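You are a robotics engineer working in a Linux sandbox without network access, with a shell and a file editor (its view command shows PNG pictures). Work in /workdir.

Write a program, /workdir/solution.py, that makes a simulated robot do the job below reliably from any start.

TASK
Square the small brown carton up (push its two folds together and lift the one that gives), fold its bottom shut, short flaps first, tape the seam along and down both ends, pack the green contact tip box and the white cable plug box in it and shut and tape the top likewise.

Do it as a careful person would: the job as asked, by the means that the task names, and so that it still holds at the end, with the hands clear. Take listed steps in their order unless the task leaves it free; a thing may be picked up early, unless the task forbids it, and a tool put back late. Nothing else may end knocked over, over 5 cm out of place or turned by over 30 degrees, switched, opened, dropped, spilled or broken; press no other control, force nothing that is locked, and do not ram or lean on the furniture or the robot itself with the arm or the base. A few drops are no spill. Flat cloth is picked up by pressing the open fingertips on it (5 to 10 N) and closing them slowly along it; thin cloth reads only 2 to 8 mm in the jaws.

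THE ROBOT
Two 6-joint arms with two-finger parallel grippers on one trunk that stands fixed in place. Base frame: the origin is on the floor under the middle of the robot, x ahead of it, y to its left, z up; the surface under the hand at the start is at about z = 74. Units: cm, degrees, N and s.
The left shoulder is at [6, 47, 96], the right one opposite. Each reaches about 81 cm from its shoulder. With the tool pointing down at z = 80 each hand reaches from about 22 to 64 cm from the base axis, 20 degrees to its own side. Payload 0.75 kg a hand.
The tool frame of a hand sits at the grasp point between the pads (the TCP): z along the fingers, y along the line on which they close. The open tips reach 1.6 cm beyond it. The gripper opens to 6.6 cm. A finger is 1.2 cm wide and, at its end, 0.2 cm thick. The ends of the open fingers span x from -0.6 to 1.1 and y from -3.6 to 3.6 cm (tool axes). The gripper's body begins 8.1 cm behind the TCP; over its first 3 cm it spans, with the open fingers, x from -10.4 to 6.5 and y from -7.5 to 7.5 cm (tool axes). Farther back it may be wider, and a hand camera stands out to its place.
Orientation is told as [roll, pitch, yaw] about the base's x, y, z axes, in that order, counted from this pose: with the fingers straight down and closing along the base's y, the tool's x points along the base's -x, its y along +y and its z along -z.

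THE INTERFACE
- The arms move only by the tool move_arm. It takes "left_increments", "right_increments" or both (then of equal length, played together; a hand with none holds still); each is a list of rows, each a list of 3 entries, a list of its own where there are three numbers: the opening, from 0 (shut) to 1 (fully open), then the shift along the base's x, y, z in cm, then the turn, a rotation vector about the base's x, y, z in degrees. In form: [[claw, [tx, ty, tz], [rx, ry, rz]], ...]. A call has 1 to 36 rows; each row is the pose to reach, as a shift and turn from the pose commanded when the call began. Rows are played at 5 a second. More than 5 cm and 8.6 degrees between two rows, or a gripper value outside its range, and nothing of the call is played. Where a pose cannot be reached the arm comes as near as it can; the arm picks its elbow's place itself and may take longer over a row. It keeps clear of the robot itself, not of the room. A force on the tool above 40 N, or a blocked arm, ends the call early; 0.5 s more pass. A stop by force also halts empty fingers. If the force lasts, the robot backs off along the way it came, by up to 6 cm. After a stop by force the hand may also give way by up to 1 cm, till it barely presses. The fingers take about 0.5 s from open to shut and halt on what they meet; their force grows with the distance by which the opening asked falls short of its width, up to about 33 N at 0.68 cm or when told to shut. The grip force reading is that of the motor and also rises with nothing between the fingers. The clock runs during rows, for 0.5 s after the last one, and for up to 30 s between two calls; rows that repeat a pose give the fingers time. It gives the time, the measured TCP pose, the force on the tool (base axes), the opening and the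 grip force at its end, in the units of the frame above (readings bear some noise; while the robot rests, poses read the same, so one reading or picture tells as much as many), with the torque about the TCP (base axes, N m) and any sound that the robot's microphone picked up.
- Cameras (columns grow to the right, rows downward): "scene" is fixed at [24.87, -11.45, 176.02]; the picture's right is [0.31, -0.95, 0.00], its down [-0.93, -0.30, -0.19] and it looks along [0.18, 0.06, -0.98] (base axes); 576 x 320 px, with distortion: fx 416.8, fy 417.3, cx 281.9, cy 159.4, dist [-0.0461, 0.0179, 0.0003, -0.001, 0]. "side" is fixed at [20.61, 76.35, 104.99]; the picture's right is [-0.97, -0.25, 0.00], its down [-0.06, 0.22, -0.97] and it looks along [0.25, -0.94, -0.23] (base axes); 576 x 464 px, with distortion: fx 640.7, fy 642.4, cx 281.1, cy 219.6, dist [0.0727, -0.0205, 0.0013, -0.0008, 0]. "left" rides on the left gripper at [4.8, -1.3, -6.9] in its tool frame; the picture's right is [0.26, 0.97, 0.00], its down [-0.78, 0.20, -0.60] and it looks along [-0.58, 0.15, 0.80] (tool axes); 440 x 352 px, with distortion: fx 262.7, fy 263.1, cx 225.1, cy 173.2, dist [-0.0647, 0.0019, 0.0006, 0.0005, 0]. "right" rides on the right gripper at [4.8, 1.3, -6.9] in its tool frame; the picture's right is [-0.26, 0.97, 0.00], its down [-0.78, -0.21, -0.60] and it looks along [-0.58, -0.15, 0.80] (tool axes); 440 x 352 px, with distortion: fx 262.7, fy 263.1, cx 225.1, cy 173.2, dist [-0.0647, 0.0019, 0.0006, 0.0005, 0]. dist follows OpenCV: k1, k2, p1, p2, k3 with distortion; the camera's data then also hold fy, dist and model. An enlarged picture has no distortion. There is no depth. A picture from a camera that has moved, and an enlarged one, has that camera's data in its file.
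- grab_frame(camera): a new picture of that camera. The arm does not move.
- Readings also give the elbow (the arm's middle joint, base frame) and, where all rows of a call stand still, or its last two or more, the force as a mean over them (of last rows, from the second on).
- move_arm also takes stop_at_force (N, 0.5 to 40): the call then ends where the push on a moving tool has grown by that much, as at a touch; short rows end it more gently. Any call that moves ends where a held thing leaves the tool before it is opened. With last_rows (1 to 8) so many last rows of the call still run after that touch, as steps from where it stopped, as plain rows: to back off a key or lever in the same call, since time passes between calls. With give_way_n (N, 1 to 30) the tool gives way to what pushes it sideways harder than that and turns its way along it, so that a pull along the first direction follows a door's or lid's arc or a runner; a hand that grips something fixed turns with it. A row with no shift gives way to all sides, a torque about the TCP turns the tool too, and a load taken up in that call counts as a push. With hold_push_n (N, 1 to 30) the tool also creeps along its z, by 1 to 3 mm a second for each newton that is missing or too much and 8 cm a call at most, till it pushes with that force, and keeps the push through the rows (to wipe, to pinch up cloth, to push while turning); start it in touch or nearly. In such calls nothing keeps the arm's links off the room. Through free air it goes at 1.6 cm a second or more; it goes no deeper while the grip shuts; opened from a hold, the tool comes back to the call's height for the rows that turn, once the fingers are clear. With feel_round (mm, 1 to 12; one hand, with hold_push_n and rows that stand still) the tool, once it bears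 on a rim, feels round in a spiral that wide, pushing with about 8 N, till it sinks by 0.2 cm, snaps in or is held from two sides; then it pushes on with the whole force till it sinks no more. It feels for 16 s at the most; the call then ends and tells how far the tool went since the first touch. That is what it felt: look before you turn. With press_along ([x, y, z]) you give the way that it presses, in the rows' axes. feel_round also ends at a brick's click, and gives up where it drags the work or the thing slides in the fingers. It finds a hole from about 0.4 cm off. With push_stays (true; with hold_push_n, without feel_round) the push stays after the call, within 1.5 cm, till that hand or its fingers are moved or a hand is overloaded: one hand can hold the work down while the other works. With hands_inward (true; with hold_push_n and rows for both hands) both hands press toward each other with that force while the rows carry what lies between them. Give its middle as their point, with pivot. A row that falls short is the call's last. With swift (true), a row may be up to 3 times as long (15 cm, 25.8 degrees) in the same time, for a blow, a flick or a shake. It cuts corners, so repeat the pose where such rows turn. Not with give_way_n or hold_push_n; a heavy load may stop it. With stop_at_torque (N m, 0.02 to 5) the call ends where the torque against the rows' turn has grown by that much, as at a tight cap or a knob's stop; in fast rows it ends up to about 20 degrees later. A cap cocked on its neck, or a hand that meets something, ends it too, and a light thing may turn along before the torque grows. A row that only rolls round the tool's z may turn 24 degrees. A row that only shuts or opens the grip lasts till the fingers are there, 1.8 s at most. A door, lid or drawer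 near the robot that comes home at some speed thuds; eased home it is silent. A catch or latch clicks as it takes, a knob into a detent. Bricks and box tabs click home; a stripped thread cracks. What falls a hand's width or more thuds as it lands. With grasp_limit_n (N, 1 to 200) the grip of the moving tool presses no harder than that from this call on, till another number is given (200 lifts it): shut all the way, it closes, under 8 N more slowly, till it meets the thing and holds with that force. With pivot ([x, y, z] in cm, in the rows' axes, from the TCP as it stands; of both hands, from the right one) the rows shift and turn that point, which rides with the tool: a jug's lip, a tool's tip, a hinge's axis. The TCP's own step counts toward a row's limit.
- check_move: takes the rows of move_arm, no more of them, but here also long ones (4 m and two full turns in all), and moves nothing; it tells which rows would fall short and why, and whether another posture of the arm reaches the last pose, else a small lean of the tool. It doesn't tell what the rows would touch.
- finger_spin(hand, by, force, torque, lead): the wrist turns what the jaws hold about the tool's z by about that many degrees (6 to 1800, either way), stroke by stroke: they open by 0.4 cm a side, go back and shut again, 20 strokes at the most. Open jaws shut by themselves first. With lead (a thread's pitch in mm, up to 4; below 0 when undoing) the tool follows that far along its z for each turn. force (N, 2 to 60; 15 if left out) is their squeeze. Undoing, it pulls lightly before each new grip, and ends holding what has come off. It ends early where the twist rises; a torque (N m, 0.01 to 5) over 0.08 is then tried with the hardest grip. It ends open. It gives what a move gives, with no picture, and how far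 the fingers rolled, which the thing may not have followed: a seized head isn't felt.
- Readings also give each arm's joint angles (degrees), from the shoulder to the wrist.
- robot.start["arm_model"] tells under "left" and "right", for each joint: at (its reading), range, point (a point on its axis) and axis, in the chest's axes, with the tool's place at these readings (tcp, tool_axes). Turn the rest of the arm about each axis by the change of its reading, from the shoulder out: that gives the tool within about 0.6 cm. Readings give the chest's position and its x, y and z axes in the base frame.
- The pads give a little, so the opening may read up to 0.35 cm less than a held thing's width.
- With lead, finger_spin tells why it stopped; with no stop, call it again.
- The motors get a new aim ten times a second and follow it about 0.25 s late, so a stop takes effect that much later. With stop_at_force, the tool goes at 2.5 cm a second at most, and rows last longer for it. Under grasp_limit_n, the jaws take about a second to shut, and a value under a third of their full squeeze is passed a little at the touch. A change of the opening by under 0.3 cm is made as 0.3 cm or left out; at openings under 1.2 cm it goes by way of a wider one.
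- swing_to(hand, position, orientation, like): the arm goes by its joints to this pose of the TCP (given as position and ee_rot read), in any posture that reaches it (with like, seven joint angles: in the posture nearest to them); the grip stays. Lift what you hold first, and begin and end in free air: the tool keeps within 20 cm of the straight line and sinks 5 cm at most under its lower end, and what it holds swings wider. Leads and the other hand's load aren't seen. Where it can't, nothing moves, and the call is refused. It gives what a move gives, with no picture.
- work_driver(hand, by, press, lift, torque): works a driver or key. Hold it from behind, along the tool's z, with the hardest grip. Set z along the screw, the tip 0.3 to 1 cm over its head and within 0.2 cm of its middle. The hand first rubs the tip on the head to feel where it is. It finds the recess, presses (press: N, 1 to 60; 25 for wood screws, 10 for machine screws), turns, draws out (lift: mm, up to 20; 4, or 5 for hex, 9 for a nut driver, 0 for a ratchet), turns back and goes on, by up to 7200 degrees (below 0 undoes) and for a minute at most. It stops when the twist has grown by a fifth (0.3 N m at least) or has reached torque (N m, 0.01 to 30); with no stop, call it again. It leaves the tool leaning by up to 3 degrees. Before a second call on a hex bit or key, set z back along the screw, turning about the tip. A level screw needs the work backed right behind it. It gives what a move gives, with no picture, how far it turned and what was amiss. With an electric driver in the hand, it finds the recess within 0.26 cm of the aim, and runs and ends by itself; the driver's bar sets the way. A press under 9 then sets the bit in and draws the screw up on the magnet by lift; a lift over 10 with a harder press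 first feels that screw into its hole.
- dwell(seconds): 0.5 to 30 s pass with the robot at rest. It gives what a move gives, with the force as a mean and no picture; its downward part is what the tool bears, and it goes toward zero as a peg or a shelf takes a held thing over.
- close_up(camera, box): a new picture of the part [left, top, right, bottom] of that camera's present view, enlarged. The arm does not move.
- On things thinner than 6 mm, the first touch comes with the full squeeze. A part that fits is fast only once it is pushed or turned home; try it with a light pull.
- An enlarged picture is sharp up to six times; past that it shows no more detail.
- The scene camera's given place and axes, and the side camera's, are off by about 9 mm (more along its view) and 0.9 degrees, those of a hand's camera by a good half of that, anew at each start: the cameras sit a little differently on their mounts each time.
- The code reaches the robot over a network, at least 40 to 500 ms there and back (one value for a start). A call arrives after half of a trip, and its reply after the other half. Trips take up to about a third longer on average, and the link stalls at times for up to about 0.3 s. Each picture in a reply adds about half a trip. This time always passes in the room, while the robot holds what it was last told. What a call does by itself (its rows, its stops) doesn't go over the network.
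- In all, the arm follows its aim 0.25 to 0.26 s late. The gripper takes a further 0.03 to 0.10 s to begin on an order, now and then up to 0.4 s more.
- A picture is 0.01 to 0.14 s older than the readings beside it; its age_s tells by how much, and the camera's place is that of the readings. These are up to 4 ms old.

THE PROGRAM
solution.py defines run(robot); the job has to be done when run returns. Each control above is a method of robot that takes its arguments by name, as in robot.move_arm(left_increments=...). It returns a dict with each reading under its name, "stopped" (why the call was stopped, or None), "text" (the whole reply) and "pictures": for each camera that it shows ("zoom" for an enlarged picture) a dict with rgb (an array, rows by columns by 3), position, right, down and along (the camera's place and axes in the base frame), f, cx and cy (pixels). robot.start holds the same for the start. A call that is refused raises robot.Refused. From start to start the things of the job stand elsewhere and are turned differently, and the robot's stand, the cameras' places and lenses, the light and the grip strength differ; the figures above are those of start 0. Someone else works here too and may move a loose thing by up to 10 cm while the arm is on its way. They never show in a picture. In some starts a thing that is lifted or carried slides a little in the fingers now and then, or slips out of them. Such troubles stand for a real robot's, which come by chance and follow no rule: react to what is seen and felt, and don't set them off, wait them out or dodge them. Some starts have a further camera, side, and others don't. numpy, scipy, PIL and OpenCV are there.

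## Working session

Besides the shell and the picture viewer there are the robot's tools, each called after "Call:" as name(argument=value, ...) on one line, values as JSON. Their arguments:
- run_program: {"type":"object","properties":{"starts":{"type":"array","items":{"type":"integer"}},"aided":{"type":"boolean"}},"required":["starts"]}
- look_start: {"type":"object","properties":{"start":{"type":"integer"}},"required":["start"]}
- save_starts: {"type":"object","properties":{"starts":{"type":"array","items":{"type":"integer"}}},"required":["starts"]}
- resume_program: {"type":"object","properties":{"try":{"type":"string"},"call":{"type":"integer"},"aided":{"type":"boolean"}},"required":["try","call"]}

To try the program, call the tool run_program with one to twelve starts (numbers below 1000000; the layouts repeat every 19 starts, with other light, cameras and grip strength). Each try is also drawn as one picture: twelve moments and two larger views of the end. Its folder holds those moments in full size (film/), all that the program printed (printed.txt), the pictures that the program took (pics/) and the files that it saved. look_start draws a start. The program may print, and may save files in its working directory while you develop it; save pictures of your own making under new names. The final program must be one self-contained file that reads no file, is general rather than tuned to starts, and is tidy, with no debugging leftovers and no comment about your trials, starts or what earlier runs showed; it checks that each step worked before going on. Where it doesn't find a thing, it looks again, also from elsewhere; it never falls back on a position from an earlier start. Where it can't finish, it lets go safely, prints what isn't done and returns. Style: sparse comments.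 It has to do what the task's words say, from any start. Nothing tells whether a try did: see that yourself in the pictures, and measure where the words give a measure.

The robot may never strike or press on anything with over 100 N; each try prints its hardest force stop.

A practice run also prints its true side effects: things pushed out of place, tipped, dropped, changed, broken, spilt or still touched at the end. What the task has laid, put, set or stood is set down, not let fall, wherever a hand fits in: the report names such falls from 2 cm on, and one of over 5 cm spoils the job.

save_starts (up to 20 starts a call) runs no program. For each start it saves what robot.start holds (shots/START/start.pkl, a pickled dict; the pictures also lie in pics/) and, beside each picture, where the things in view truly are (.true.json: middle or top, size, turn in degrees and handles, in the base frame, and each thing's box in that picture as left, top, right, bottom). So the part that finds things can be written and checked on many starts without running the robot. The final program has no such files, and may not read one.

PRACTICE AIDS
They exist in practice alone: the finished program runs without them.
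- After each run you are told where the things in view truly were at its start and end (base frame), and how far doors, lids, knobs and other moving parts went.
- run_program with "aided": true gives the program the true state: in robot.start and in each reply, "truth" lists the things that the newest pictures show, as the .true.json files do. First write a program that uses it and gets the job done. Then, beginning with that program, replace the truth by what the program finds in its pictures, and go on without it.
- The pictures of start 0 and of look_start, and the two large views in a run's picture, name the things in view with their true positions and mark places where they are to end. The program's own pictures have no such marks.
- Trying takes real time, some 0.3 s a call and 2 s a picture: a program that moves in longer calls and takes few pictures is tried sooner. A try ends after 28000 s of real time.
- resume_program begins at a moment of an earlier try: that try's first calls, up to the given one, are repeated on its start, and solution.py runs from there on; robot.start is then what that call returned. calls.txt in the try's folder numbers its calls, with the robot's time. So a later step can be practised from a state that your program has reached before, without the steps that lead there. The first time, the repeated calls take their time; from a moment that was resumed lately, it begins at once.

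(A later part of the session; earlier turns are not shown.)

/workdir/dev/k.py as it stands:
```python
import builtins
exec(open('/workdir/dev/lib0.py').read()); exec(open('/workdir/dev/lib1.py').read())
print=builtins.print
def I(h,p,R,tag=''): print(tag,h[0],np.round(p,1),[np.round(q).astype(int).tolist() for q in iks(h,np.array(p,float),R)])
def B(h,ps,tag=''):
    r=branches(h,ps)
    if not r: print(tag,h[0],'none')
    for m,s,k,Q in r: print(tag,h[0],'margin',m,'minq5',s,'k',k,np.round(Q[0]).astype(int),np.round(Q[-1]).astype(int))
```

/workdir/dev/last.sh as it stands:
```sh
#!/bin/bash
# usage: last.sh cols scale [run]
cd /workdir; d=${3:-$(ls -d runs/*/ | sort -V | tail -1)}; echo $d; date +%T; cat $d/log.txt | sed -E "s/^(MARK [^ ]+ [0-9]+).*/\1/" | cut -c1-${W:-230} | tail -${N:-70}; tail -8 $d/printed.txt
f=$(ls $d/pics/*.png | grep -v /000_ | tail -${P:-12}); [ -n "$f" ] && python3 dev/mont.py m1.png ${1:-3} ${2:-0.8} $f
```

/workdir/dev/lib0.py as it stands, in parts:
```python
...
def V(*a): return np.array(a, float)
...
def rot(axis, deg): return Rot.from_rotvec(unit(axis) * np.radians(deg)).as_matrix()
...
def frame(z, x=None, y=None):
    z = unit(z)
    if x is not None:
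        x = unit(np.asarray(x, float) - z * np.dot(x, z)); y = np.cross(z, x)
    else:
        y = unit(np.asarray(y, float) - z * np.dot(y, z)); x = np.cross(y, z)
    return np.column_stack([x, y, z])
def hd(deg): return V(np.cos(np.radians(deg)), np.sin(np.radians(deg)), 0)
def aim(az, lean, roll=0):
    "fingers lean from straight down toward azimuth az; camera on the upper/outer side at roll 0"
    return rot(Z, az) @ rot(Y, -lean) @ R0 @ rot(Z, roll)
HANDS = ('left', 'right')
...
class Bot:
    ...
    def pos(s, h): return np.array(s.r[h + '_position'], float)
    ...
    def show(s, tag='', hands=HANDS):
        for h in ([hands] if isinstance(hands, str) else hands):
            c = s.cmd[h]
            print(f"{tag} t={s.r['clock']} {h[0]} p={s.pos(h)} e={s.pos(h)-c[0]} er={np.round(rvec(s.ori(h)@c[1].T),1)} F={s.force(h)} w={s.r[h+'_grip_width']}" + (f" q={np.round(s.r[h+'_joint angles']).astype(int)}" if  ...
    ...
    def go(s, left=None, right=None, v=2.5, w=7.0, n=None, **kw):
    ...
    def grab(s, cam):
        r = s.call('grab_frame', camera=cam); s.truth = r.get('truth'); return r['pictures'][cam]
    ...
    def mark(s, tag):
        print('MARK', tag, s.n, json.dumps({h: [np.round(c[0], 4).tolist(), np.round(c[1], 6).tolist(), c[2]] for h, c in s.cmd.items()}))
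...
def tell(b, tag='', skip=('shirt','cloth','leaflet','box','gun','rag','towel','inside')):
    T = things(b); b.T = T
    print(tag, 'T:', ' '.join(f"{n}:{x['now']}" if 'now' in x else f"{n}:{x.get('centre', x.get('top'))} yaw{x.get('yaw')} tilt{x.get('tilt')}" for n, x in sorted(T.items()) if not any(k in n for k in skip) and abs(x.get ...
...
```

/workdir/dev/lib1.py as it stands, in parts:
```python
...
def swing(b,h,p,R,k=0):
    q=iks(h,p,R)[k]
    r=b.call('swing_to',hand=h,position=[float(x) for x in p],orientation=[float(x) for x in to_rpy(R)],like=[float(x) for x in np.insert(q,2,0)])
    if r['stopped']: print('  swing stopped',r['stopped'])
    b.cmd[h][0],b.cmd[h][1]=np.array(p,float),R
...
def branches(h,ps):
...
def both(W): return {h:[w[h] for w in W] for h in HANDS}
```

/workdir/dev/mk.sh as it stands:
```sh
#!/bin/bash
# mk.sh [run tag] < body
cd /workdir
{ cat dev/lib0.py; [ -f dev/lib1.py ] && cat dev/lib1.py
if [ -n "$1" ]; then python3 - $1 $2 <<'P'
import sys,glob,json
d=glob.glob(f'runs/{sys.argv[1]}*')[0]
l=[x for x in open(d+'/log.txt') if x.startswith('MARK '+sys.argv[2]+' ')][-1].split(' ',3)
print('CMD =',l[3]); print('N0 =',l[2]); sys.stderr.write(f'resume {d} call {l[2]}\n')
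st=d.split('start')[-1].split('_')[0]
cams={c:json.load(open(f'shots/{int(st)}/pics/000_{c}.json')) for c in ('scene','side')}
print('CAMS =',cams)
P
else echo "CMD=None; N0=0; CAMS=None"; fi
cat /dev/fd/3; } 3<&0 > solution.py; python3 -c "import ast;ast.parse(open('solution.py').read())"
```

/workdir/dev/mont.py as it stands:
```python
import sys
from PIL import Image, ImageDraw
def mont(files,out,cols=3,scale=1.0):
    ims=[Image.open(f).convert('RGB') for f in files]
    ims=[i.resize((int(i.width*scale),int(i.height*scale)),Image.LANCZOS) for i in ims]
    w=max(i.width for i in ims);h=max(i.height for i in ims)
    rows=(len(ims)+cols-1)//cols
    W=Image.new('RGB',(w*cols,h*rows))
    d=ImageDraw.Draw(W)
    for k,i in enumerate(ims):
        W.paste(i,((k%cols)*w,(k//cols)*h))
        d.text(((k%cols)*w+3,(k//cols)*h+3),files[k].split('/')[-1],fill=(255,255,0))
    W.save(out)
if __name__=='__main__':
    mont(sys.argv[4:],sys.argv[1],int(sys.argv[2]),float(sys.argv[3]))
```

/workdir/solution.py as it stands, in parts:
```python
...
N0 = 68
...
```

```bash
cd /workdir; cat >> dev/lib1.py <<'E'
def pinch(c,a,ang,r=6.3,lean=72,g=0,sp=20,dz=0,roll=0,back=0):
    az=np.degrees(np.arctan2(a[1],a[0]))+90; M=rot(-a,ang); o={}
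    for h,s in (('left',-1),('right',1)):
        f=az+s*sp; R=aim(f,lean,roll)
        o[h]=(c+M@(-hd(az)*5+s*a*11.9-hd(f)*r+Z*dz-R[:,2]*back),M@R,g)
    return o
E
python3 - <<'E'
exec(open('/workdir/dev/k.py').read())
a=hd(-90)
for c0 in (V(46,0,82.85),V(47.7,-5,82.85)):
 for roll in (0,180):
  for sp in (0,15,30):
   for lean in (45,60,75):
    k=dict(lean=lean,sp=sp,roll=roll,dz=2); c1=V(41,0,91)
    W=[pinch(c0,a,0,back=5,**k),pinch(c0,a,0,**k)]+[pinch(c0+(c1-c0)*V(t/90,t/90,min(1,t/30)),a,t,**k) for t in range(10,91,10)]+[pinch(c1-Z*3.5,a,90,**k)]
    r=[branches(h,both(W)[h]) for h in HANDS]
    if all(r): print(c0,roll,sp,lean,[(x[0][0],x[0][1],np.round(x[0][3][0]).astype(int).tolist(),np.round(x[0][3][-1]).astype(int).tolist()) for x in r], 'wrist',W[0]['left'][0]-20*W[0]['left'][1][:,2])
E
```

```text
[46.    0.   82.85] 0 15 60 [(7, 32, [74, 16, 134, -100, 49, 145], [32, 45, 41, 29, 111, 34]), (7, 32, [74, 16, 134, -100, 49, 145], [32, 45, 41, 29, 111, 34])] wrist [14.   19.13 97.35]
[46.    0.   82.85] 0 15 75 [(11, 35, [78, 27, 136, -111, 68, 164], [34, 32, 60, 21, 92, 32]), (11, 35, [78, 27, 136, -111, 68, 164], [34, 32, 60, 21, 92, 32])] wrist [11.59 19.78 91.32]
[46.    0.   82.85] 0 30 45 [(3, 13, [58, 4, 136, -94, 20, 115], [26, 50, 41, 45, 118, 25]), (3, 13, [58, 4, 136, -94, 20, 115], [26, 50, 41, 45, 118, 25])] wrist [ 20.23  23.89 102.53]
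[46.    0.   82.85] 0 30 60 [(12, 12, [63, 10, 145, -134, 40, 159], [26, 37, 60, 38, 99, 19]), (12, 12, [63, 10, 145, -134, 40, 159], [26, 37, 60, 38, 99, 19])] wrist [16.79 25.88 97.35]
[46.    0.   82.85] 0 30 75 [(0, 12, [67, 24, 148, -142, 69, 175], [28, 25, 76, 34, 81, 18]), (0, 12, [67, 24, 148, -142, 69, 175], [28, 25, 76, 34, 81, 18])] wrist [14.63 27.12 91.32]
[46.    0.   82.85] 180 15 60 [(7, 32, [74, 16, 134, -100, 49, -35], [32, 45, 41, 29, 111, -146]), (7, 32, [74, 16, 134, -100, 49, -35], [32, 45, 41, 29, 111, -146])] wrist [14.   19.13 97.35]
[46.    0.   82.85] 180 15 75 [(27, 35, [78, 27, 136, -111, 68, -16], [34, 32, 60, 21, 92, -148]), (27, 35, [78, 27, 136, -111, 68, -16], [34, 32, 60, 21, 92, -148])] wrist [11.59 19.78 91.32]
[46.    0.   82.85] 180 30 45 [(3, 13, [58, 4, 136, -94, 20, -65], [26, 50, 41, 45, 118, -155]), (3, 13, [58, 4, 136, -94, 20, -65], [26, 50, 41, 45, 118, -155])] wrist [ 20.23  23.89 102.53]
[46.    0.   82.85] 180 30 60 [(7, 12, [63, 10, 145, -134, 40, -21], [26, 37, 60, 38, 99, -161]), (7, 12, [63, 10, 145, -134, 40, -21], [26, 37, 60, 38, 99, -161])] wrist [16.79 25.88 97.35]
[46.    0.   82.85] 180 30 75 [(11, 12, [67, 24, 148, -142, 69, -5], [28, 25, 76, 34, 81, -162]), (11, 12, [67, 24, 148, -142, 69, -5], [28, 25, 76, 34, 81, -162])] wrist [14.63 27.12 91.32]
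[47.7  -5.   82.85] 0 15 60 [(7, 35, [74, 22, 122, -96, 48, 138], [32, 45, 41, 29, 111, 34]), (7, 27, [67, 11, 143, -111, 47, 152], [32, 45, 41, 29, 111, 34])] wrist [15.7  14.13 97.35]
[47.7  -5.   82.85] 0 15 75 [(19, 37, [77, 31, 124, -109, 65, 156], [34, 32, 60, 21, 92, 32]), (4, 31, [72, 25, 145, -120, 69, 171], [34, 32, 60, 21, 92, 32])] wrist [13.29 14.78 91.32]
[47.7  -5.   82.85] 0 30 45 [(3, 17, [60, 11, 125, -83, 21, 105], [26, 50, 41, 45, 118, 25]), (3, 8, [49, -1, 143, -111, 14, 125], [26, 50, 41, 45, 118, 25])] wrist [ 21.93  18.89 102.53]
[47.7  -5.   82.85] 0 30 60 [(20, 14, [64, 16, 134, -127, 38, 152], [26, 37, 60, 38, 99, 19]), (4, 6, [52, 6, 152, -150, 40, 167], [26, 37, 60, 38, 99, 19])] wrist [18.49 20.88 97.35]
[47.7  -5.   82.85] 0 30 75 [(6, 14, [67, 27, 138, -139, 63, 169], [28, 25, 76, 34, 81, 18]), (-39, 6, [55, 23, 155, 25, -73, -1], [28, 25, 76, 214, -81, -162])] wrist [16.33 22.12 91.32]
[47.7  -5.   82.85] 180 15 60 [(7, 35, [74, 22, 122, -96, 48, -42], [32, 45, 41, 29, 111, -146]), (7, 27, [67, 11, 143, -111, 47, -28], [32, 45, 41, 29, 111, -146])] wrist [15.7  14.13 97.35]
[47.7  -5.   82.85] 180 15 75 [(27, 37, [77, 31, 124, -109, 65, -24], [34, 32, 60, 21, 92, -148]), (27, 31, [72, 25, 145, -120, 69, -9], [34, 32, 60, 21, 92, -148])] wrist [13.29 14.78 91.32]
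[47.7  -5.   82.85] 180 30 45 [(3, 17, [60, 11, 125, -83, 21, -75], [26, 50, 41, 45, 118, -155]), (1, 8, [49, -1, 143, -111, 14, -55], [26, 50, 41, 45, 118, -155])] wrist [ 21.93  18.89 102.53]
[47.7  -5.   82.85] 180 30 60 [(9, 14, [64, 16, 134, -127, 38, -28], [26, 37, 60, 38, 99, -161]), (3, 6, [52, 6, 152, -150, 40, -13], [26, 37, 60, 38, 99, -161])] wrist [18.49 20.88 97.35]
[47.7  -5.   82.85] 180 30 75 [(12, 14, [67, 27, 138, -139, 63, -11], [28, 25, 76, 34, 81, -162]), (7, 6, [55, 23, 155, -155, 73, -1], [28, 25, 76, 34, 81, -162])] wrist [16.33 22.12 91.32]
```

```bash
cd /workdir; cat >> dev/lib1.py <<'E'
def flapgrip(c,M,psi=30,r=7.2,g=0,back=0,s=1,dy=0):
    "carton centre c, M = turn from lying pose (tube along +x, bottom at -x)"
    R=frame(V(np.cos(np.radians(psi)),s*np.sin(np.radians(psi)),0),x=-s*Y)
    return (c+M@(V(-5-r,dy,8.7)-R[:,2]*back),M@R,g)
E
python3 - <<'E'
exec(open('/workdir/dev/k.py').read())
for c0 in (V(47.7,-5,82.85),V(44,-10,82.85),V(44,0,82.85)):
 for s,h in ((1,'right'),(-1,'left')):
  for psi in (20,30,45):
   for mode in (0,1):
    c1=V(41,-8,91); k=dict(psi=psi,s=s)
    W=[flapgrip(c0,np.eye(3),back=5,**k),flapgrip(c0,np.eye(3),**k)]+[flapgrip(c0+(c1-c0)*V(t/90,t/90,min(1,t/30)),rot(Z,-s*t*mode)@rot(Y,t),**k) for t in range(10,91,10)]
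    if not mode: W+=[flapgrip(c1,rot(Z,-s*t)@rot(Y,90),**k) for t in range(10,91,10)]
    W+=[flapgrip(c1-3.5*Z,rot(Z,-s*90)@rot(Y,90),**k)]
    r=branches(h,W)
    if r: x=r[0]; print(c0,h,psi,mode,x[0],x[1],np.round(x[3][0]).astype(int),np.round(x[3][-1]).astype(int),'wrist',W[0][0]-20*W[0][1][:,2])
E
```

```text
[47.7  -5.   82.85] right 20 0 23 37 [  80   31  122 -118   77   67] [ 47  12  89 -16  66  52] wrist [ 12.01 -13.55  91.55]
[47.7  -5.   82.85] right 20 1 33 64 [  80   31  122 -118   77   67] [ 47  12  89 -16  66  52] wrist [ 12.01 -13.55  91.55]
[47.7  -5.   82.85] right 30 0 33 22 [  75   29  130 -133   75   75] [ 50   8  97 -27  58  62] wrist [ 13.85 -17.5   91.55]
[47.7  -5.   82.85] right 30 1 37 55 [  75   29  130 -133   75   75] [ 50   8  97 -27  58  62] wrist [ 13.85 -17.5   91.55]
[47.7  -5.   82.85] right 45 0 31 2 [ 64  26 137  20 -74 -96] [ 55   6 106 -49  50  82] wrist [ 17.82 -22.68  91.55]
[47.7  -5.   82.85] right 45 1 24 42 [ 64  26 137  20 -74 -96] [ 55   6 106 131 -50 -98] wrist [ 17.82 -22.68  91.55]
[ 44.   -10.    82.85] right 20 0 23 36 [  85   27  134 -113   82   73] [ 47  12  89 -16  66  52] wrist [  8.31 -18.55  91.55]
[ 44.   -10.    82.85] right 20 1 37 66 [  85   27  134 -113   82   73] [ 47  12  89 -16  66  52] wrist [  8.31 -18.55  91.55]
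[ 44.   -10.    82.85] right 30 0 33 21 [  80   25  142 -129   82   80] [ 50   8  97 -27  58  62] wrist [ 10.15 -22.5   91.55]
[ 44.   -10.    82.85] right 30 1 36 58 [  80   25  142 -129   82   80] [ 50   8  97 -27  58  62] wrist [ 10.15 -22.5   91.55]
[ 44.   -10.    82.85] right 45 0 22 2 [ 67  23 150  22 -83 -93] [ 55   6 106 -49  50  82] wrist [ 14.12 -27.68  91.55]
[ 44.   -10.    82.85] right 45 1 22 44 [ 67  23 150  22 -83 -93] [ 55   6 106 131 -50 -98] wrist [ 14.12 -27.68  91.55]
[44.    0.   82.85] right 20 0 23 41 [  87   36  112 -110   78   60] [ 47  12  89 -16  66  52] wrist [ 8.31 -8.55 91.55]
[44.    0.   82.85] right 20 1 30 66 [  87   36  112 -110   78   60] [ 47  12  89 -16  66  52] wrist [ 8.31 -8.55 91.55]
[44.    0.   82.85] right 30 0 33 27 [  83   32  121 -124   74   68] [ 50   8  97 -27  58  62] wrist [ 10.15 -12.5   91.55]
[44.    0.   82.85] right 30 1 35 58 [  83   32  121 -124   74   68] [ 50   8  97 -27  58  62] wrist [ 10.15 -12.5   91.55]
[44.    0.   82.85] right 45 0 23 4 [  75   29  130 -149   72   79] [ 55   6 106 -49  50  82] wrist [ 14.12 -17.68  91.55]
[44.    0.   82.85] right 45 1 24 46 [  75   29  130   31  -72 -101] [ 55   6 106 131 -50 -98] wrist [ 14.12 -17.68  91.55]
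[44.    0.   82.85] left 45 1 23 46 [  75   29  130 -149   72   79] [ 66  32  66 -44  67  78] wrist [14.12 17.68 91.55]
```

```bash
cd /workdir; dev/mk.sh 017 over <<'E'
NOCMD=True; N0=76
def run(robot):
    b=Bot(robot)
    c0=V(47.7,-5,82.85); M0=rot(Z,2); c1=V(41,-10,93)
    b.go(right=(b.pos('right')+V(-4,-6,8),))
    p,R,g=flapgrip(c0,M0,back=6)
    W=[flapgrip(c0,M0)]+[flapgrip(c0+(c1-c0)*V(t/90,t/90,min(1,t/30)),rot(Z,2-t*92/90)@rot(Y,t)) for t in range(10,91,10)]
    k=branches('right',[(p+V(0,-10,10),R),(p,R)]+W)[0][2]
    swing(b,'right',p+V(0,-10,10),R,k)
    b.go(right=(p,R,1)); b.show('pre','right'); b.grab('side'); tell(b)
    b.go(right=flapgrip(c0,M0,g=1),v=1.5); b.show('in','right')
    b.go(right=flapgrip(c0,M0,g=0),n=3); b.show('shut','right'); b.grab('side'); tell(b)
    for i in range(3):
        b.go(right=W[1+3*i:4+3*i]); b.show('rot','right'); b.grab('side'); tell(b)
    b.go(right=flapgrip(V(41,-10,87),rot(Z,-90)@rot(Y,90)),v=0.8); b.show('down','right'); b.grab('side'); tell(b)
    b.go(right=(None,None,0.6),n=3)
    b.go(right=(b.cmd['right'][0]+Z*7,)); b.grab('side'); tell(b)
    b.grab('scene'); tell(b)
    b.mark('up')
E
```

```text
resume runs/017_start0 call 68
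```

Call:
resume_program(try="017_start0", call=76, aided=true)

```text
start 0: the program ran to its end; ended at 113 s after 19 calls; force stops 0; side effects: none; picture: runs/019_start0/film.png
truly, at the start (base frame, cm): small brown carton middle [46.1, -7.1, 74.2], turned -90.0 degrees; green contact tip box middle [40.8, 17.8, 75.7], turned 77.0 degrees; small brown carton inside top [41.7, -7.1, 82.8], turned -90.0 degrees; white cable plug box middle [56.5, 21.0, 76.2], turned -20.0 degrees; small brown carton left bottom flap middle [37.1, -3.7, 74.9], turned to 0.0 degrees (shut 90.0, open 0.0); small brown carton left wall middle [46.1, -3.6, 74.9], turned to 2.0 degrees (shut 90.0, open 0.0); small brown carton front bottom flap middle [36.8, -7.2, 74.2], turned to 0.0 degrees (shut 90.0, open 0.0); small brown carton back bottom flap middle [36.9, -24.2, 75.2], turned to 0.0 degrees (shut 90.0, open 0.0); small brown carton left top flap middle [55.1, -3.5, 74.9], turned to 0.0 degrees (shut 90.0, open 0.0); folded orange t-shirt middle [51.0, 46.6, 76.9], turned -89.0 degrees; folded orange t-shirt middle [51.6, 45.8, 74.9], turned -91.0 degrees; small brown carton back wall middle [46.3, -24.1, 75.2], turned to 178.0 degrees (shut 90.0, open 0.0); small brown carton front top flap middle [55.5, -7.1, 74.2], turned to 0.0 degrees (shut 90.0, open 0.0)
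truly, at the end (base frame, cm): small brown carton middle [45.1, -2.3, 87.6], turned 177.0 degrees; green contact tip box middle [40.7, 18.8, 75.7], turned 79.0 degrees; small brown carton inside top [44.7, -10.9, 92.1], turned 177.0 degrees; white cable plug box middle [56.5, 21.0, 76.2], turned -20.0 degrees; small brown carton back bottom flap middle [42.0, -19.3, 97.0], turned to 0.2 degrees (shut 90.0, open 0.0); small brown carton right bottom flap middle [31.4, -10.2, 96.6], turned to -0.1 degrees (shut 90.0, open 0.0); small brown carton back wall middle [42.0, -19.3, 87.6], turned to 98.0 degrees (shut 90.0, open 0.0); small brown carton left bottom flap middle [55.7, -11.4, 96.6], turned to 0.4 degrees (shut 90.0, open 0.0); small brown carton front bottom flap middle [45.1, -2.3, 97.0], turned to 0.1 degrees (shut 90.0, open 0.0); small brown carton right wall middle [31.4, -10.2, 87.6], turned to 82.0 degrees (shut 90.0, open 0.0); small brown carton left wall middle [55.7, -11.4, 87.6], turned to 82.0 degrees (shut 90.0, open 0.0); small brown carton back top flap middle [42.0, -19.3, 78.3], turned to -0.0 degrees (shut 90.0, open 0.0); small brown carton right top flap middle [31.4, -10.2, 78.7], turned to -0.1 degrees (shut 90.0, open 0.0); small brown carton left top flap middle [55.7, -11.4, 78.7], turned to 0.0 degrees (shut 90.0, open 0.0); small brown carton front top flap middle [45.1, -2.4, 78.3], turned to 1.3 degrees (shut 90.0, open 0.0); folded orange t-shirt middle [51.0, 46.6, 76.9], turned -89.0 degrees
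truly, parts that move: small brown carton left bottom flap turns from 90 (shut) to 0 (open) degrees: 0 at the start, 0 to 0.4 on the way, 0.4 at the end; small brown carton left wall turns from 90 (shut) to 0 (open) degrees: 2 at the start, 2 to 88.8 on the way, 82 at the end; small brown carton front bottom flap turns from 90 (shut) to 0 (open) degrees: 0 at the start, 0 to 0.1 on the way, 0.1 at the end; small brown carton back bottom flap turns from 90 (shut) to 0 (open) degrees: 0 at the start, -2.3 to 0.2 on the way, 0.2 at the end; small brown carton left top flap turns from 90 (shut) to 0 (open) degrees: 0 at the start, 0 to 0 on the way, 0 at the end; small brown carton back wall turns from 90 (shut) to 0 (open) degrees: 178 at the start, 91.2 to 178 on the way, 98 at the end; small brown carton front top flap turns from 90 (shut) to 0 (open) degrees: 0 at the start, 0 to 1.3 on the way, 1.3 at the end; small brown carton right wall turns from 90 (shut) to 0 (open) degrees: 88.8 at the start, 81.4 to 88.8 on the way, 82 at the end
```

```bash
cd /workdir; P=8 dev/last.sh 4 0.6
```

```text
runs/019_start0/
23:11:30
pre t=96.8 r p=[30.38 -9.05 91.24] e=[-0.04 -0.44 -0.31] er=[-1.3  0.4  0.1] F=[-0.7 -3.9  3.6] w=6.61
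 T: c:[47.7, -4.9, 74.2] yaw-88.0 tilt0 leftW:88.8 rightW:88.8
in t=98.3 r p=[35.32 -5.81 91.11] e=[-0.19 -0.38 -0.44] er=[-0.7  0.2 -0. ] F=[-2.7 -4.2  3. ] w=6.61
shut t=99.9 r p=[35.41 -5.71 91.05] e=[-0.1  -0.28 -0.5 ] er=[-1.1  0.1 -0. ] F=[-2.6 -4.2  2. ] w=0.26
 T: c:[47.7, -4.8, 74.3] yaw-88.0 tilt0 leftW:88.7 rightW:88.7
rot t=102.5 r p=[ 39.92  -3.48 104.21] e=[-0.09  0.21 -2.42] er=[-2.4  1.3  0.5] F=[-0.9 -3.2 -3.7] w=0.23
 T: c:[42.6, -2.2, 83.4] yaw-119.0 tilt32 frontT:1.3 leftW:81.4 rightW:81.4
rot t=105.0 r p=[ 43.95  -9.33 106.26] e=[-0.01  0.24 -1.66] er=[-2.   1.2  0.7] F=[-2.9 -5.3 -5. ] w=0.23
 T: backB:-0.7 c:[42.1, -0.6, 87.5] yaw-150.0 tilt60 frontT:1.3 leftW:81.4 rightW:81.4
rot t=107.5 r p=[ 41.08 -18.39 103.35] e=[ 0.08  0.31 -1.85] er=[-2.4  2.   0.4] F=[4.7 6.3 0.2] w=0.23
 T: backB:-2.3 c:[44.7, -2.6, 90.4] yaw178.0 tilt86 frontT:1.3 leftW:81.4 rightW:81.4
down t=109.8 r p=[ 40.95 -18.62  99.17] e=[-0.05  0.08 -0.03] er=[-0.4  0.4  0.3] F=[-0.9  2.4  5.7] w=0.23
 T: c:[45.2, -2.3, 87.7] yaw177.0 tilt90 frontT:1.3 leftW:81.9 rightW:81.9
 T: c:[45.1, -2.3, 87.6] yaw177.0 tilt90 frontT:1.3 leftW:82.0 rightW:82.0
 T: c:[45.1, -2.3, 87.6] yaw177.0 tilt90 frontT:1.3 leftW:82.0 rightW:82.0
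MARK up 95
```

View /workdir/m1.png

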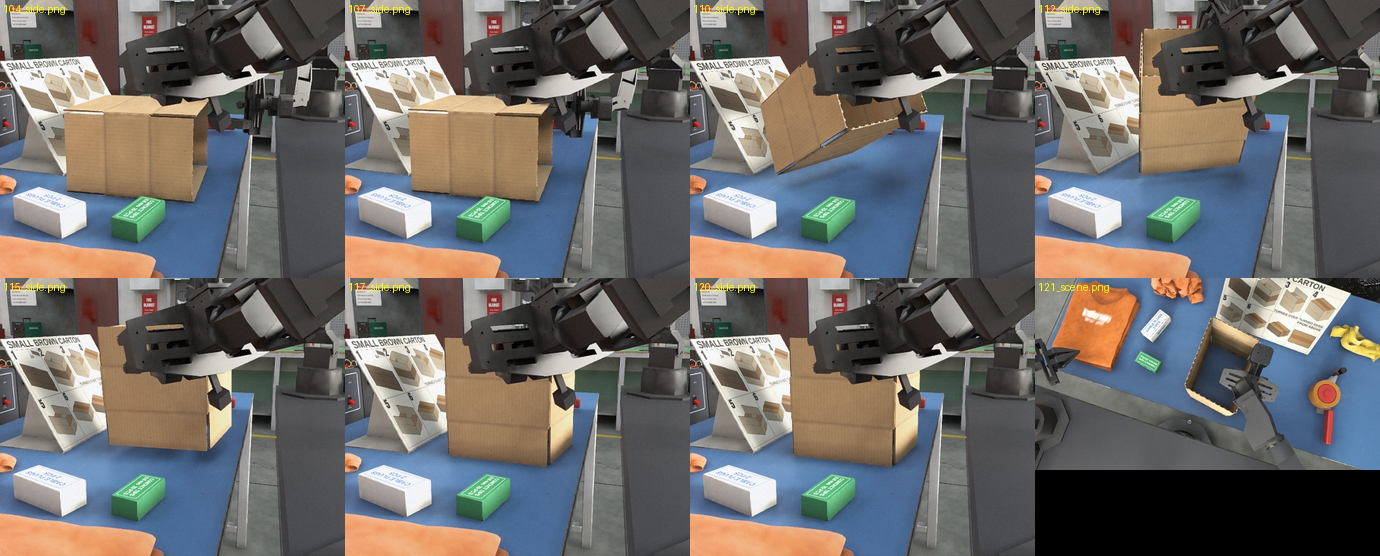

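```bash
cd /workdir
dev/mk.sh 017 over <<'E'
NOCMD=True; N0=76
def cpose(b):
    T=b.T; f=T['c']; y=f['yaw']; return V(*f['centre']),y
def run(robot):
    b=Bot(robot)
    c0=V(47.7,-5,82.85); M0=rot(Z,2); c1=V(41,-4,92)
    b.go(right=(b.pos('right')+V(-4,-6,8),))
    p,R,g=flapgrip(c0,M0,back=6)
    W=[flapgrip(c0,M0)]+[flapgrip(c0+(c1-c0)*V(t/90,t/90,min(1,t/30)),rot(Z,2-t*2/90)@rot(Y,t)) for t in range(10,91,10)]
    k=branches('right',[(p+V(0,-10,10),R),(p,R)]+W)[0][2]
    swing(b,'right',p+V(0,-10,10),R,k)
    b.go(right=[(p,R,1),flapgrip(c0,M0,g=1)],v=1.5)
    b.go(right=flapgrip(c0,M0,g=0),n=3)
    b.go(right=W[1:])
    b.go(right=flapgrip(V(41,-4,87.3),rot(Y,90)),v=0.8); b.show('down','right')
    b.go(right=(None,None,0.6),n=3)
    b.go(right=[(b.cmd['right'][0]+V(0,-3,6),),(V(42,-28,105),)])
    b.grab('scene'); tell(b); T=b.T
    for n in T:
        if 'W' in n or n[-1]=='B': print(n,T[n]['centre'],T[n].get('pivot'),T[n].get('axis'))
    b.mark('up')
    s={'left':-1,'right':1}
    c=V(*T['inside']['top']); a=hd(T['c']['yaw']); c[2]=92.6
    def tip(h,d,z,lean):
        R=aim(T['c']['yaw']+(180 if h=='right' else 0),lean); return (c+s[h]*a*(11.9-d)+Z*z-1.6*R[:,2],R,0)
    path=[(-6,12,40),(-3,5.5,40),(3.5,4.2,40),(4.7,0.5,40),(4.2,-2.5,35),(3.2,-4.5,33)]
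    for h in HANDS:
        ps=[tip(h,*x) for x in path]; r=branches(h,ps); print([x[:3] for x in r]); swing(b,h,*ps[0][:2],r[0][2])
    for x in path[1:]:
        b.go(left=tip('left',*x),right=tip('right',*x),v=1.0); b.show(x); b.grab('scene'); tell(b)
    b.grab('side')
    b.go(left=tip('left',-3,6,40),right=tip('right',-3,6,40),v=1.5); b.grab('scene'); tell(b); b.grab('side')
    b.mark('short')
E
```

```text
resume runs/017_start0 call 68
```

Call:
resume_program(try="017_start0", call=76, aided=true)

```text
start 0: the program ran to its end; ended at 127 s after 25 calls; force stops 0; side effects: none; picture: runs/020_start0/film.png
truly, at the start (base frame, cm): small brown carton middle [46.1, -7.1, 74.2], turned -90.0 degrees; green contact tip box middle [40.8, 17.8, 75.7], turned 77.0 degrees; small brown carton inside top [41.7, -7.1, 82.8], turned -90.0 degrees; white cable plug box middle [56.5, 21.0, 76.2], turned -20.0 degrees; small brown carton left bottom flap middle [37.1, -3.7, 74.9], turned to 0.0 degrees (shut 90.0, open 0.0); small brown carton left wall middle [46.1, -3.6, 74.9], turned to 2.0 degrees (shut 90.0, open 0.0); small brown carton front bottom flap middle [36.8, -7.2, 74.2], turned to 0.0 degrees (shut 90.0, open 0.0); small brown carton back bottom flap middle [36.9, -24.2, 75.2], turned to 0.0 degrees (shut 90.0, open 0.0); small brown carton left top flap middle [55.1, -3.5, 74.9], turned to 0.0 degrees (shut 90.0, open 0.0); folded orange t-shirt middle [51.0, 46.6, 76.9], turned -89.0 degrees; folded orange t-shirt middle [51.6, 45.8, 74.9], turned -91.0 degrees; small brown carton back wall middle [46.3, -24.1, 75.2], turned to 178.0 degrees (shut 90.0, open 0.0); small brown carton front top flap middle [55.5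, -7.1, 74.2], turned to 0.0 degrees (shut 90.0, open 0.0)
truly, at the end (base frame, cm): small brown carton middle [31.0, -4.4, 87.6], turned -95.0 degrees; green contact tip box middle [40.7, 18.8, 75.7], turned 79.0 degrees; small brown carton inside top [39.6, -5.2, 92.1], turned -95.0 degrees; white cable plug box middle [56.5, 21.0, 76.2], turned -20.0 degrees; small brown carton right bottom flap middle [39.0, -13.5, 93.5], turned to 73.7 degrees (shut 90.0, open 0.0); small brown carton right wall middle [38.4, -17.7, 87.6], turned to 87.8 degrees (shut 90.0, open 0.0); small brown carton left bottom flap middle [40.2, 2.6, 93.7], turned to 71.5 degrees (shut 90.0, open 0.0); small brown carton left wall middle [40.7, 6.6, 87.6], turned to 87.8 degrees (shut 90.0, open 0.0); small brown carton back bottom flap middle [48.3, -6.7, 97.0], turned to -1.4 degrees (shut 90.0, open 0.0); small brown carton front bottom flap middle [30.9, -4.4, 97.0], turned to -1.4 degrees (shut 90.0, open 0.0); small brown carton back wall middle [48.2, -6.6, 87.6], turned to 92.2 degrees (shut 90.0, open 0.0); small brown carton right top flap middle [38.4, -17.7, 78.7], turned to -0.1 degrees (shut 90.0, open 0.0); small brown carton left top flap middle [40.7, 6.6, 78.7], turned to -0.0 degrees (shut 90.0, open 0.0); small brown carton back top flap middle [48.2, -6.6, 78.3], turned to -0.5 degrees (shut 90.0, open 0.0); small brown carton front top flap middle [31.1, -4.4, 78.3], turned to 1.3 degrees (shut 90.0, open 0.0); carton leaflet middle [75.2, -23.2, 87.3], turned -93.0 degrees
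truly, parts that move: small brown carton left bottom flap turns from 90 (shut) to 0 (open) degrees: 0 at the start, 0 to 131.4 on the way, 71.5 at the end; small brown carton left wall turns from 90 (shut) to 0 (open) degrees: 2 at the start, 2 to 88.8 on the way, 87.8 at the end; small brown carton front bottom flap turns from 90 (shut) to 0 (open) degrees: 0 at the start, -1.8 to 0.1 on the way, -1.4 at the end; small brown carton back bottom flap turns from 90 (shut) to 0 (open) degrees: 0 at the start, -2.5 to 0 on the way, -1.4 at the end; small brown carton left top flap turns from 90 (shut) to 0 (open) degrees: 0 at the start, 0 to 0 on the way, -0 at the end; small brown carton back wall turns from 90 (shut) to 0 (open) degrees: 178 at the start, 91.2 to 178 on the way, 92.2 at the end; small brown carton front top flap turns from 90 (shut) to 0 (open) degrees: 0 at the start, -1.4 to 1.5 on the way, 1.3 at the end; small brown carton right wall turns from 90 (shut) to 0 (open) degrees: 88.8 at the start, 85.6 to 88.8 on the way, 87.8 at the end
```

```bash
cd /workdir; P=9 dev/last.sh 3 0.8
```

```text
runs/020_start0/
23:13:15
down t=106.2 r p=[49.82 -4.07 98.96] e=[ 0.12 -0.07 -0.54] er=[-0.5  0.4  0. ] F=[ 8.5  4.2 13. ] w=0.26
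 T: c:[31.3, -2.9, 87.6] yaw-93.0 tilt90 leftW:86.1 rightW:86.1
rightB [39.2, -16.1, 96.6] [39.2, -16.1, 92.3] [-0.99, 0.13, 0.0]
rightW [39.2, -16.1, 87.6] [30.8, -14.9, 87.6] [0.0, 0.0, 1.0]
backB [48.6, -5.1, 97.0] [48.6, -5.1, 92.7] [-0.06, -1.0, 0.0]
frontB [31.3, -2.9, 97.0] [31.3, -2.9, 92.7] [0.06, 1.0, 0.0]
leftB [40.7, 8.2, 96.6] [40.7, 8.2, 92.3] [0.99, -0.13, 0.0]
backW [48.6, -5.1, 87.6] [47.7, -17.0, 87.6] [0.0, 0.0, 1.0]
leftW [40.7, 8.2, 87.6] [49.1, 6.9, 87.6] [0.0, 0.0, 1.0]
MARK up 85
[(42, 48, 0), (31, 48, 1)]
[(52, 42, 0), (35, 42, 1)]
(-3, 5.5, 40) t=117.2 l p=[40.88 12.76 99.15] e=[ 0.05  0.25 -0.18] er=[0.4 0.4 0.1] F=[ 1.7 -0.9  3.8] w=0.0
(-3, 5.5, 40) t=117.2 r p=[ 39.18 -19.43  99.34] e=[ 0.01 -0.12  0.01] er=[-0.2  0.   0.2] F=[ 1.4 -0.4  2.9] w=0.0
 T: c:[31.3, -2.9, 87.6] yaw-93.0 tilt90 frontT:1.3 leftW:86.1 rightW:86.1
(3.5, 4.2, 40) t=119.3 l p=[40.9   7.13 97.11] e=[ 0.41  1.11 -0.92] er=[1.2 0.9 0.5] F=[-4.3 10.6 -0.1] w=0.0
(3.5, 4.2, 40) t=119.3 r p=[ 39.66 -13.78  97.24] e=[ 0.15 -0.96 -0.79] er=[-1.2  0.5 -0.3] F=[ -5.8 -11.4   0.1] w=0.0
 T: c:[31.3, -2.2, 87.6] yaw-94.0 tilt90 frontT:1.3 leftB:34.3 leftW:85.6 rightB:36.8 rightW:85.6
(4.7, 0.5, 40) t=120.8 l p=[41.13  5.37 94.94] e=[0.7  0.55 0.61] er=[-0.2 -0.4  0.8] F=[1.8 3.2 8.6] w=0.0
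(4.7, 0.5, 40) t=120.8 r p=[ 40.18 -12.07  95.07] e=[ 0.61 -0.45  0.74] er=[ 0.4 -0.8 -0.5] F=[ 0.5 -6.8 11.8] w=0.0
 T: backB:-2.4 backT:2.6 c:[31.8, -2.2, 87.6] yaw-94.0 tilt90 frontB:-1.8 frontT:-1.4 leftB:71.4 leftW:87.1 rightB:74.2 rightW:87.1
(4.2, -2.5, 35) t=122.1 l p=[40.31  5.1  91.84] e=[-0.14 -0.11  0.43] er=[-0.5  0.  -0.1] F=[ 0.7 -2.2  5.4] w=0.0
(4.2, -2.5, 35) t=122.1 r p=[ 39.48 -11.71  91.87] e=[-0.07  0.3   0.46] er=[ 0.8 -0.3  0. ] F=[2.2 1.7 5.9] w=0.0
 T: backB:-1.5 c:[31.4, -2.2, 87.6] yaw-94.0 tilt90 frontB:-1.5 frontT:1.2 leftB:115.2 leftW:87.8 rightB:122.4 rightW:87.8
(3.2, -4.5, 33) t=123.4 l p=[40.35  5.4  90.54] e=[-0.15 -0.76  1.1 ] er=[-1.4 -0.7 -0.7] F=[ 3.2 -7.  12.5] w=0.0
(3.2, -4.5, 33) t=123.4 r p=[ 39.55 -11.94  90.82] e=[0.05 1.02 1.38] er=[ 1.8 -1.1  0.4] F=[ 1.9  8.3 15.4] w=0.0
 T: backB:-1.5 backT:1.0 c:[31.5, -2.3, 87.6] yaw-94.0 tilt90 frontB:-1.5 leftB:131.4 leftW:87.8 rightB:134.2 rightW:87.8
 T: backB:-1.4 c:[31.0, -4.4, 87.6] yaw-95.0 tilt90 frontB:-1.4 frontT:1.3 leftB:71.5 leftW:87.8 rightB:73.7 rightW:87.8
MARK short 101
```

View /workdir/m1.png

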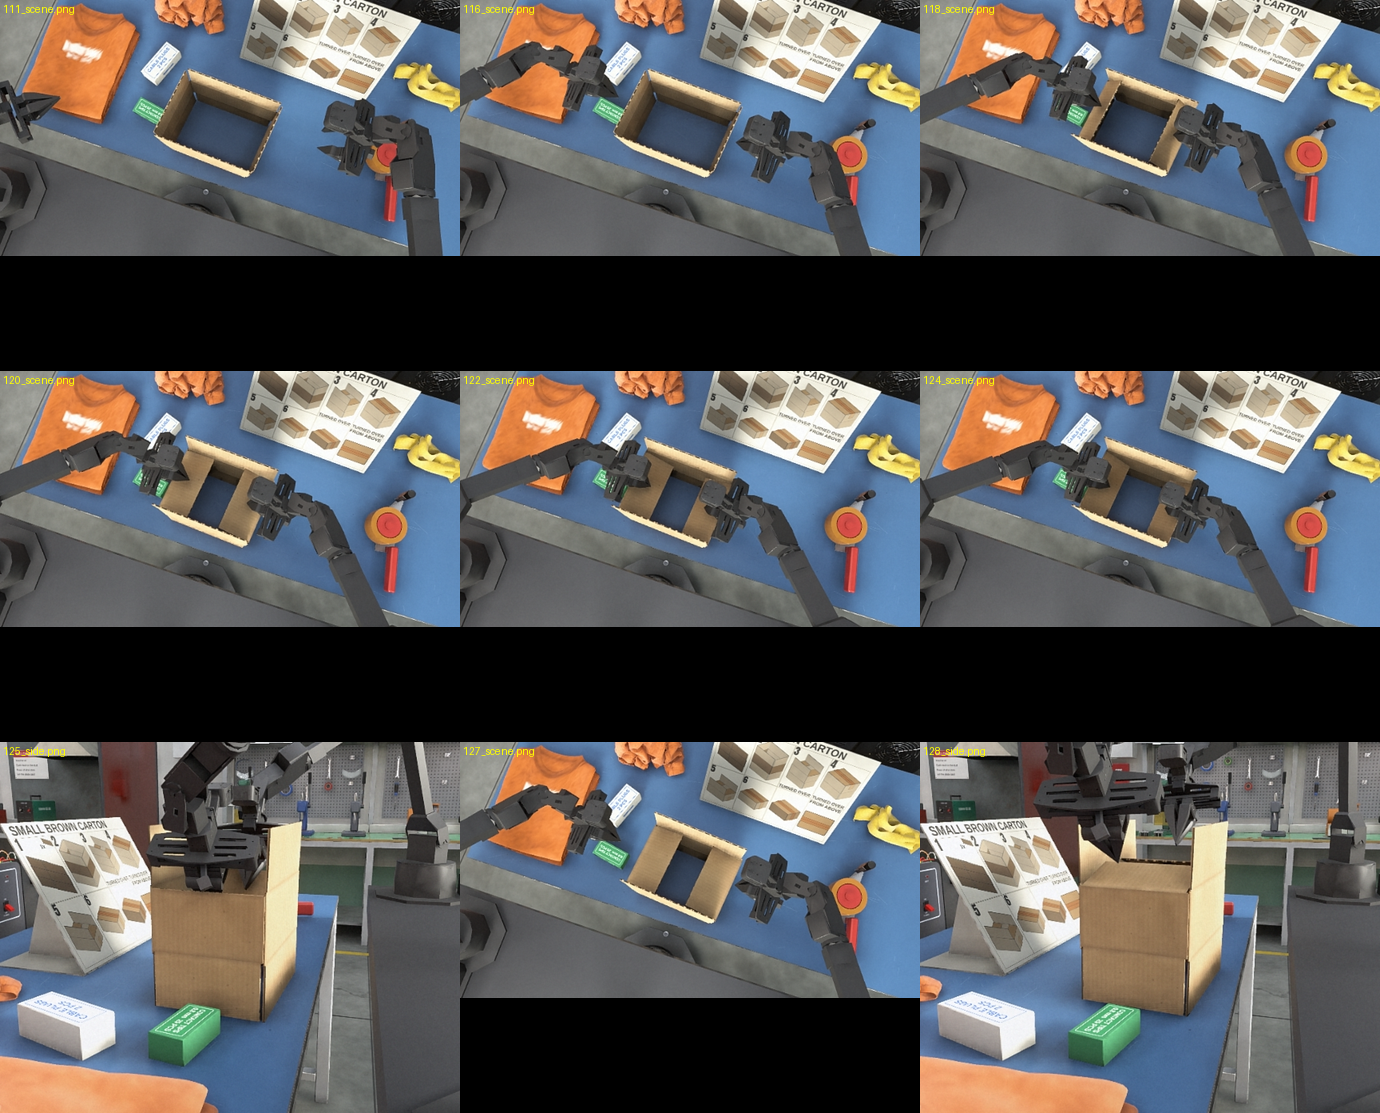

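```bash
cd /workdir
cat >> dev/lib1.py <<'E'
def cstate(b):
    T=b.T; c=V(*T['inside']['top']) if 'inside' in T else None
    y=T['c']['yaw']; f=V(*T['c']['centre'])
    if c is None: c=f+8.65*hd(y+90)
    c[2]=f[2]+5.05
    return c,y
E
dev/mk.sh 020 short <<'E'
def run(robot):
    b=Bot(robot)
    b.go(left=(b.pos('left')+V(0,8,5),),right=(b.pos('right')+V(0,-2,10),))
    b.grab('scene'); tell(b); c,y=cstate(b); c[2]=87.6
    M=rot(Z,y+90)@rot(Y,90)
    W=[flapgrip(c,M,back=6,g=0.6),flapgrip(c,M,g=0.6)]
    c1=V(41,-10,91)
    W2=[flapgrip(c+Z*3.5,M)]+[flapgrip(c+Z*3.5+(c1-c-Z*3.5)*t,rot(Z,(y+90)*(1-t)-90*t)@rot(Y,90)) for t in np.linspace(0.1,1,10)]
    r=branches('right',W+W2); swing(b,'right',*W[0][:2],r[0][2])
    b.go(right=W); b.go(right=(None,None,0),n=3); b.go(right=W2)
    b.go(right=flapgrip(V(41,-10,87.6),rot(Z,-90)@rot(Y,90)),v=0.8); b.show('down','right')
    b.go(right=(None,None,0.6),n=3)
    b.go(right=[(b.cmd['right'][0]+V(-3,0,6),),(V(40,-32,105),)])
    b.grab('scene'); tell(b); c,y=cstate(b); print(c,y)
    b.mark('yawed')
    s={'left':-1,'right':1}; a=hd(y+90)
    def tip(h,d,z,lean):
        R=aim(y+90+(180 if h=='right' else 0),lean); return (c+s[h]*a*(8.4-d)+Z*z-1.6*R[:,2],R,0)
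    path=[(-6,12,50),(-3,6,50),(2,5.5,50),(4,4.2,50),(5.3,2,50),(5.5,0,50),(5.5,-1,50)]
    for h in HANDS:
        ps=[tip(h,*x) for x in path]; r=branches(h,ps); print([x[:3] for x in r]); swing(b,h,*ps[0][:2],r[0][2])
    for x in path[1:]:
        b.go(left=tip('left',*x),right=tip('right',*x),v=1.0); b.show(x); b.grab('scene'); tell(b)
    b.grab('side')
    b.mark('long')
    b.go(left=tip('left',-3,8,50),right=tip('right',-3,8,50),v=1.5); b.grab('scene'); tell(b); b.grab('side')
E
```

```text
resume runs/020_start0 call 101
```

Call:
resume_program(try="020_start0", call=101, aided=true)

```text
start 0: the program ran to its end; ended at 160 s after 28 calls; force stops 0; side effects: sp carton front bottom is still touched; picture: runs/021_start0/film.png
truly, at the start (base frame, cm): small brown carton middle [46.1, -7.1, 74.2], turned -90.0 degrees; green contact tip box middle [40.8, 17.8, 75.7], turned 77.0 degrees; small brown carton inside top [41.7, -7.1, 82.8], turned -90.0 degrees; white cable plug box middle [56.5, 21.0, 76.2], turned -20.0 degrees; small brown carton left bottom flap middle [37.1, -3.7, 74.9], turned to 0.0 degrees (shut 90.0, open 0.0); small brown carton left wall middle [46.1, -3.6, 74.9], turned to 2.0 degrees (shut 90.0, open 0.0); small brown carton front bottom flap middle [36.8, -7.2, 74.2], turned to 0.0 degrees (shut 90.0, open 0.0); small brown carton back bottom flap middle [36.9, -24.2, 75.2], turned to 0.0 degrees (shut 90.0, open 0.0); small brown carton left top flap middle [55.1, -3.5, 74.9], turned to 0.0 degrees (shut 90.0, open 0.0); folded orange t-shirt middle [51.0, 46.6, 76.9], turned -89.0 degrees; folded orange t-shirt middle [51.6, 45.8, 74.9], turned -91.0 degrees; small brown carton back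 wall middle [46.3, -24.1, 75.2], turned to 178.0 degrees (shut 90.0, open 0.0); small brown carton front top flap middle [55.5, -7.1, 74.2], turned to 0.0 degrees (shut 90.0, open 0.0)
truly, at the end (base frame, cm): small brown carton middle [45.1, -0.5, 87.6], turned 150.0 degrees; green contact tip box middle [40.7, 18.8, 75.7], turned 79.0 degrees; small brown carton inside top [40.7, -8.0, 92.1], turned 150.0 degrees; white cable plug box middle [56.5, 21.0, 76.2], turned -20.0 degrees; small brown carton front bottom flap middle [45.0, -0.6, 97.0], turned to 1.4 degrees (shut 90.0, open 0.0); small brown carton back bottom flap middle [36.0, -15.2, 97.0], turned to 1.4 degrees (shut 90.0, open 0.0); small brown carton right bottom flap middle [33.5, -4.0, 93.6], turned to 73.2 degrees (shut 90.0, open 0.0); small brown carton left bottom flap middle [47.6, -11.8, 93.7], turned to 71.3 degrees (shut 90.0, open 0.0); small brown carton back wall middle [36.0, -15.3, 87.6], turned to 91.8 degrees (shut 90.0, open 0.0); small brown carton left wall middle [51.1, -14.0, 87.6], turned to 88.2 degrees (shut 90.0, open 0.0); small brown carton right wall middle [29.9, -1.8, 87.6], turned to 88.2 degrees (shut 90.0, open 0.0); small brown carton front top flap middle [45.0, -0.6, 78.3], turned to 1.1 degrees (shut 90.0, open 0.0); small brown carton back top flap middle [36.0, -15.3, 78.3], turned to 0.1 degrees (shut 90.0, open 0.0); small brown carton left top flap middle [51.1, -14.0, 78.7], turned to -0.0 degrees (shut 90.0, open 0.0); small brown carton right top flap middle [30.0, -1.8, 78.7], turned to -0.1 degrees (shut 90.0, open 0.0); carton leaflet middle [75.2, -23.2, 87.3], turned -93.0 degrees
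truly, parts that move: small brown carton left bottom flap turns from 90 (shut) to 0 (open) degrees: 0 at the start, 0 to 131.4 on the way, 71.3 at the end; small brown carton left wall turns from 90 (shut) to 0 (open) degrees: 2 at the start, 2 to 91 on the way, 88.2 at the end; small brown carton front bottom flap turns from 90 (shut) to 0 (open) degrees: 0 at the start, -1.8 to 7.8 on the way, 1.4 at the end; small brown carton back bottom flap turns from 90 (shut) to 0 (open) degrees: 0 at the start, -2.5 to 7.9 on the way, 1.4 at the end; small brown carton left top flap turns from 90 (shut) to 0 (open) degrees: 0 at the start, 0 to 0 on the way, -0 at the end; small brown carton back wall turns from 90 (shut) to 0 (open) degrees: 178 at the start, 89 to 178 on the way, 91.8 at the end; small brown carton front top flap turns from 90 (shut) to 0 (open) degrees: 0 at the start, -1.4 to 2.9 on the way, 1.1 at the end; small brown carton right wall turns from 90 (shut) to 0 (open) degrees: 88.8 at the start, 85.6 to 91 on the way, 88.2 at the end
```

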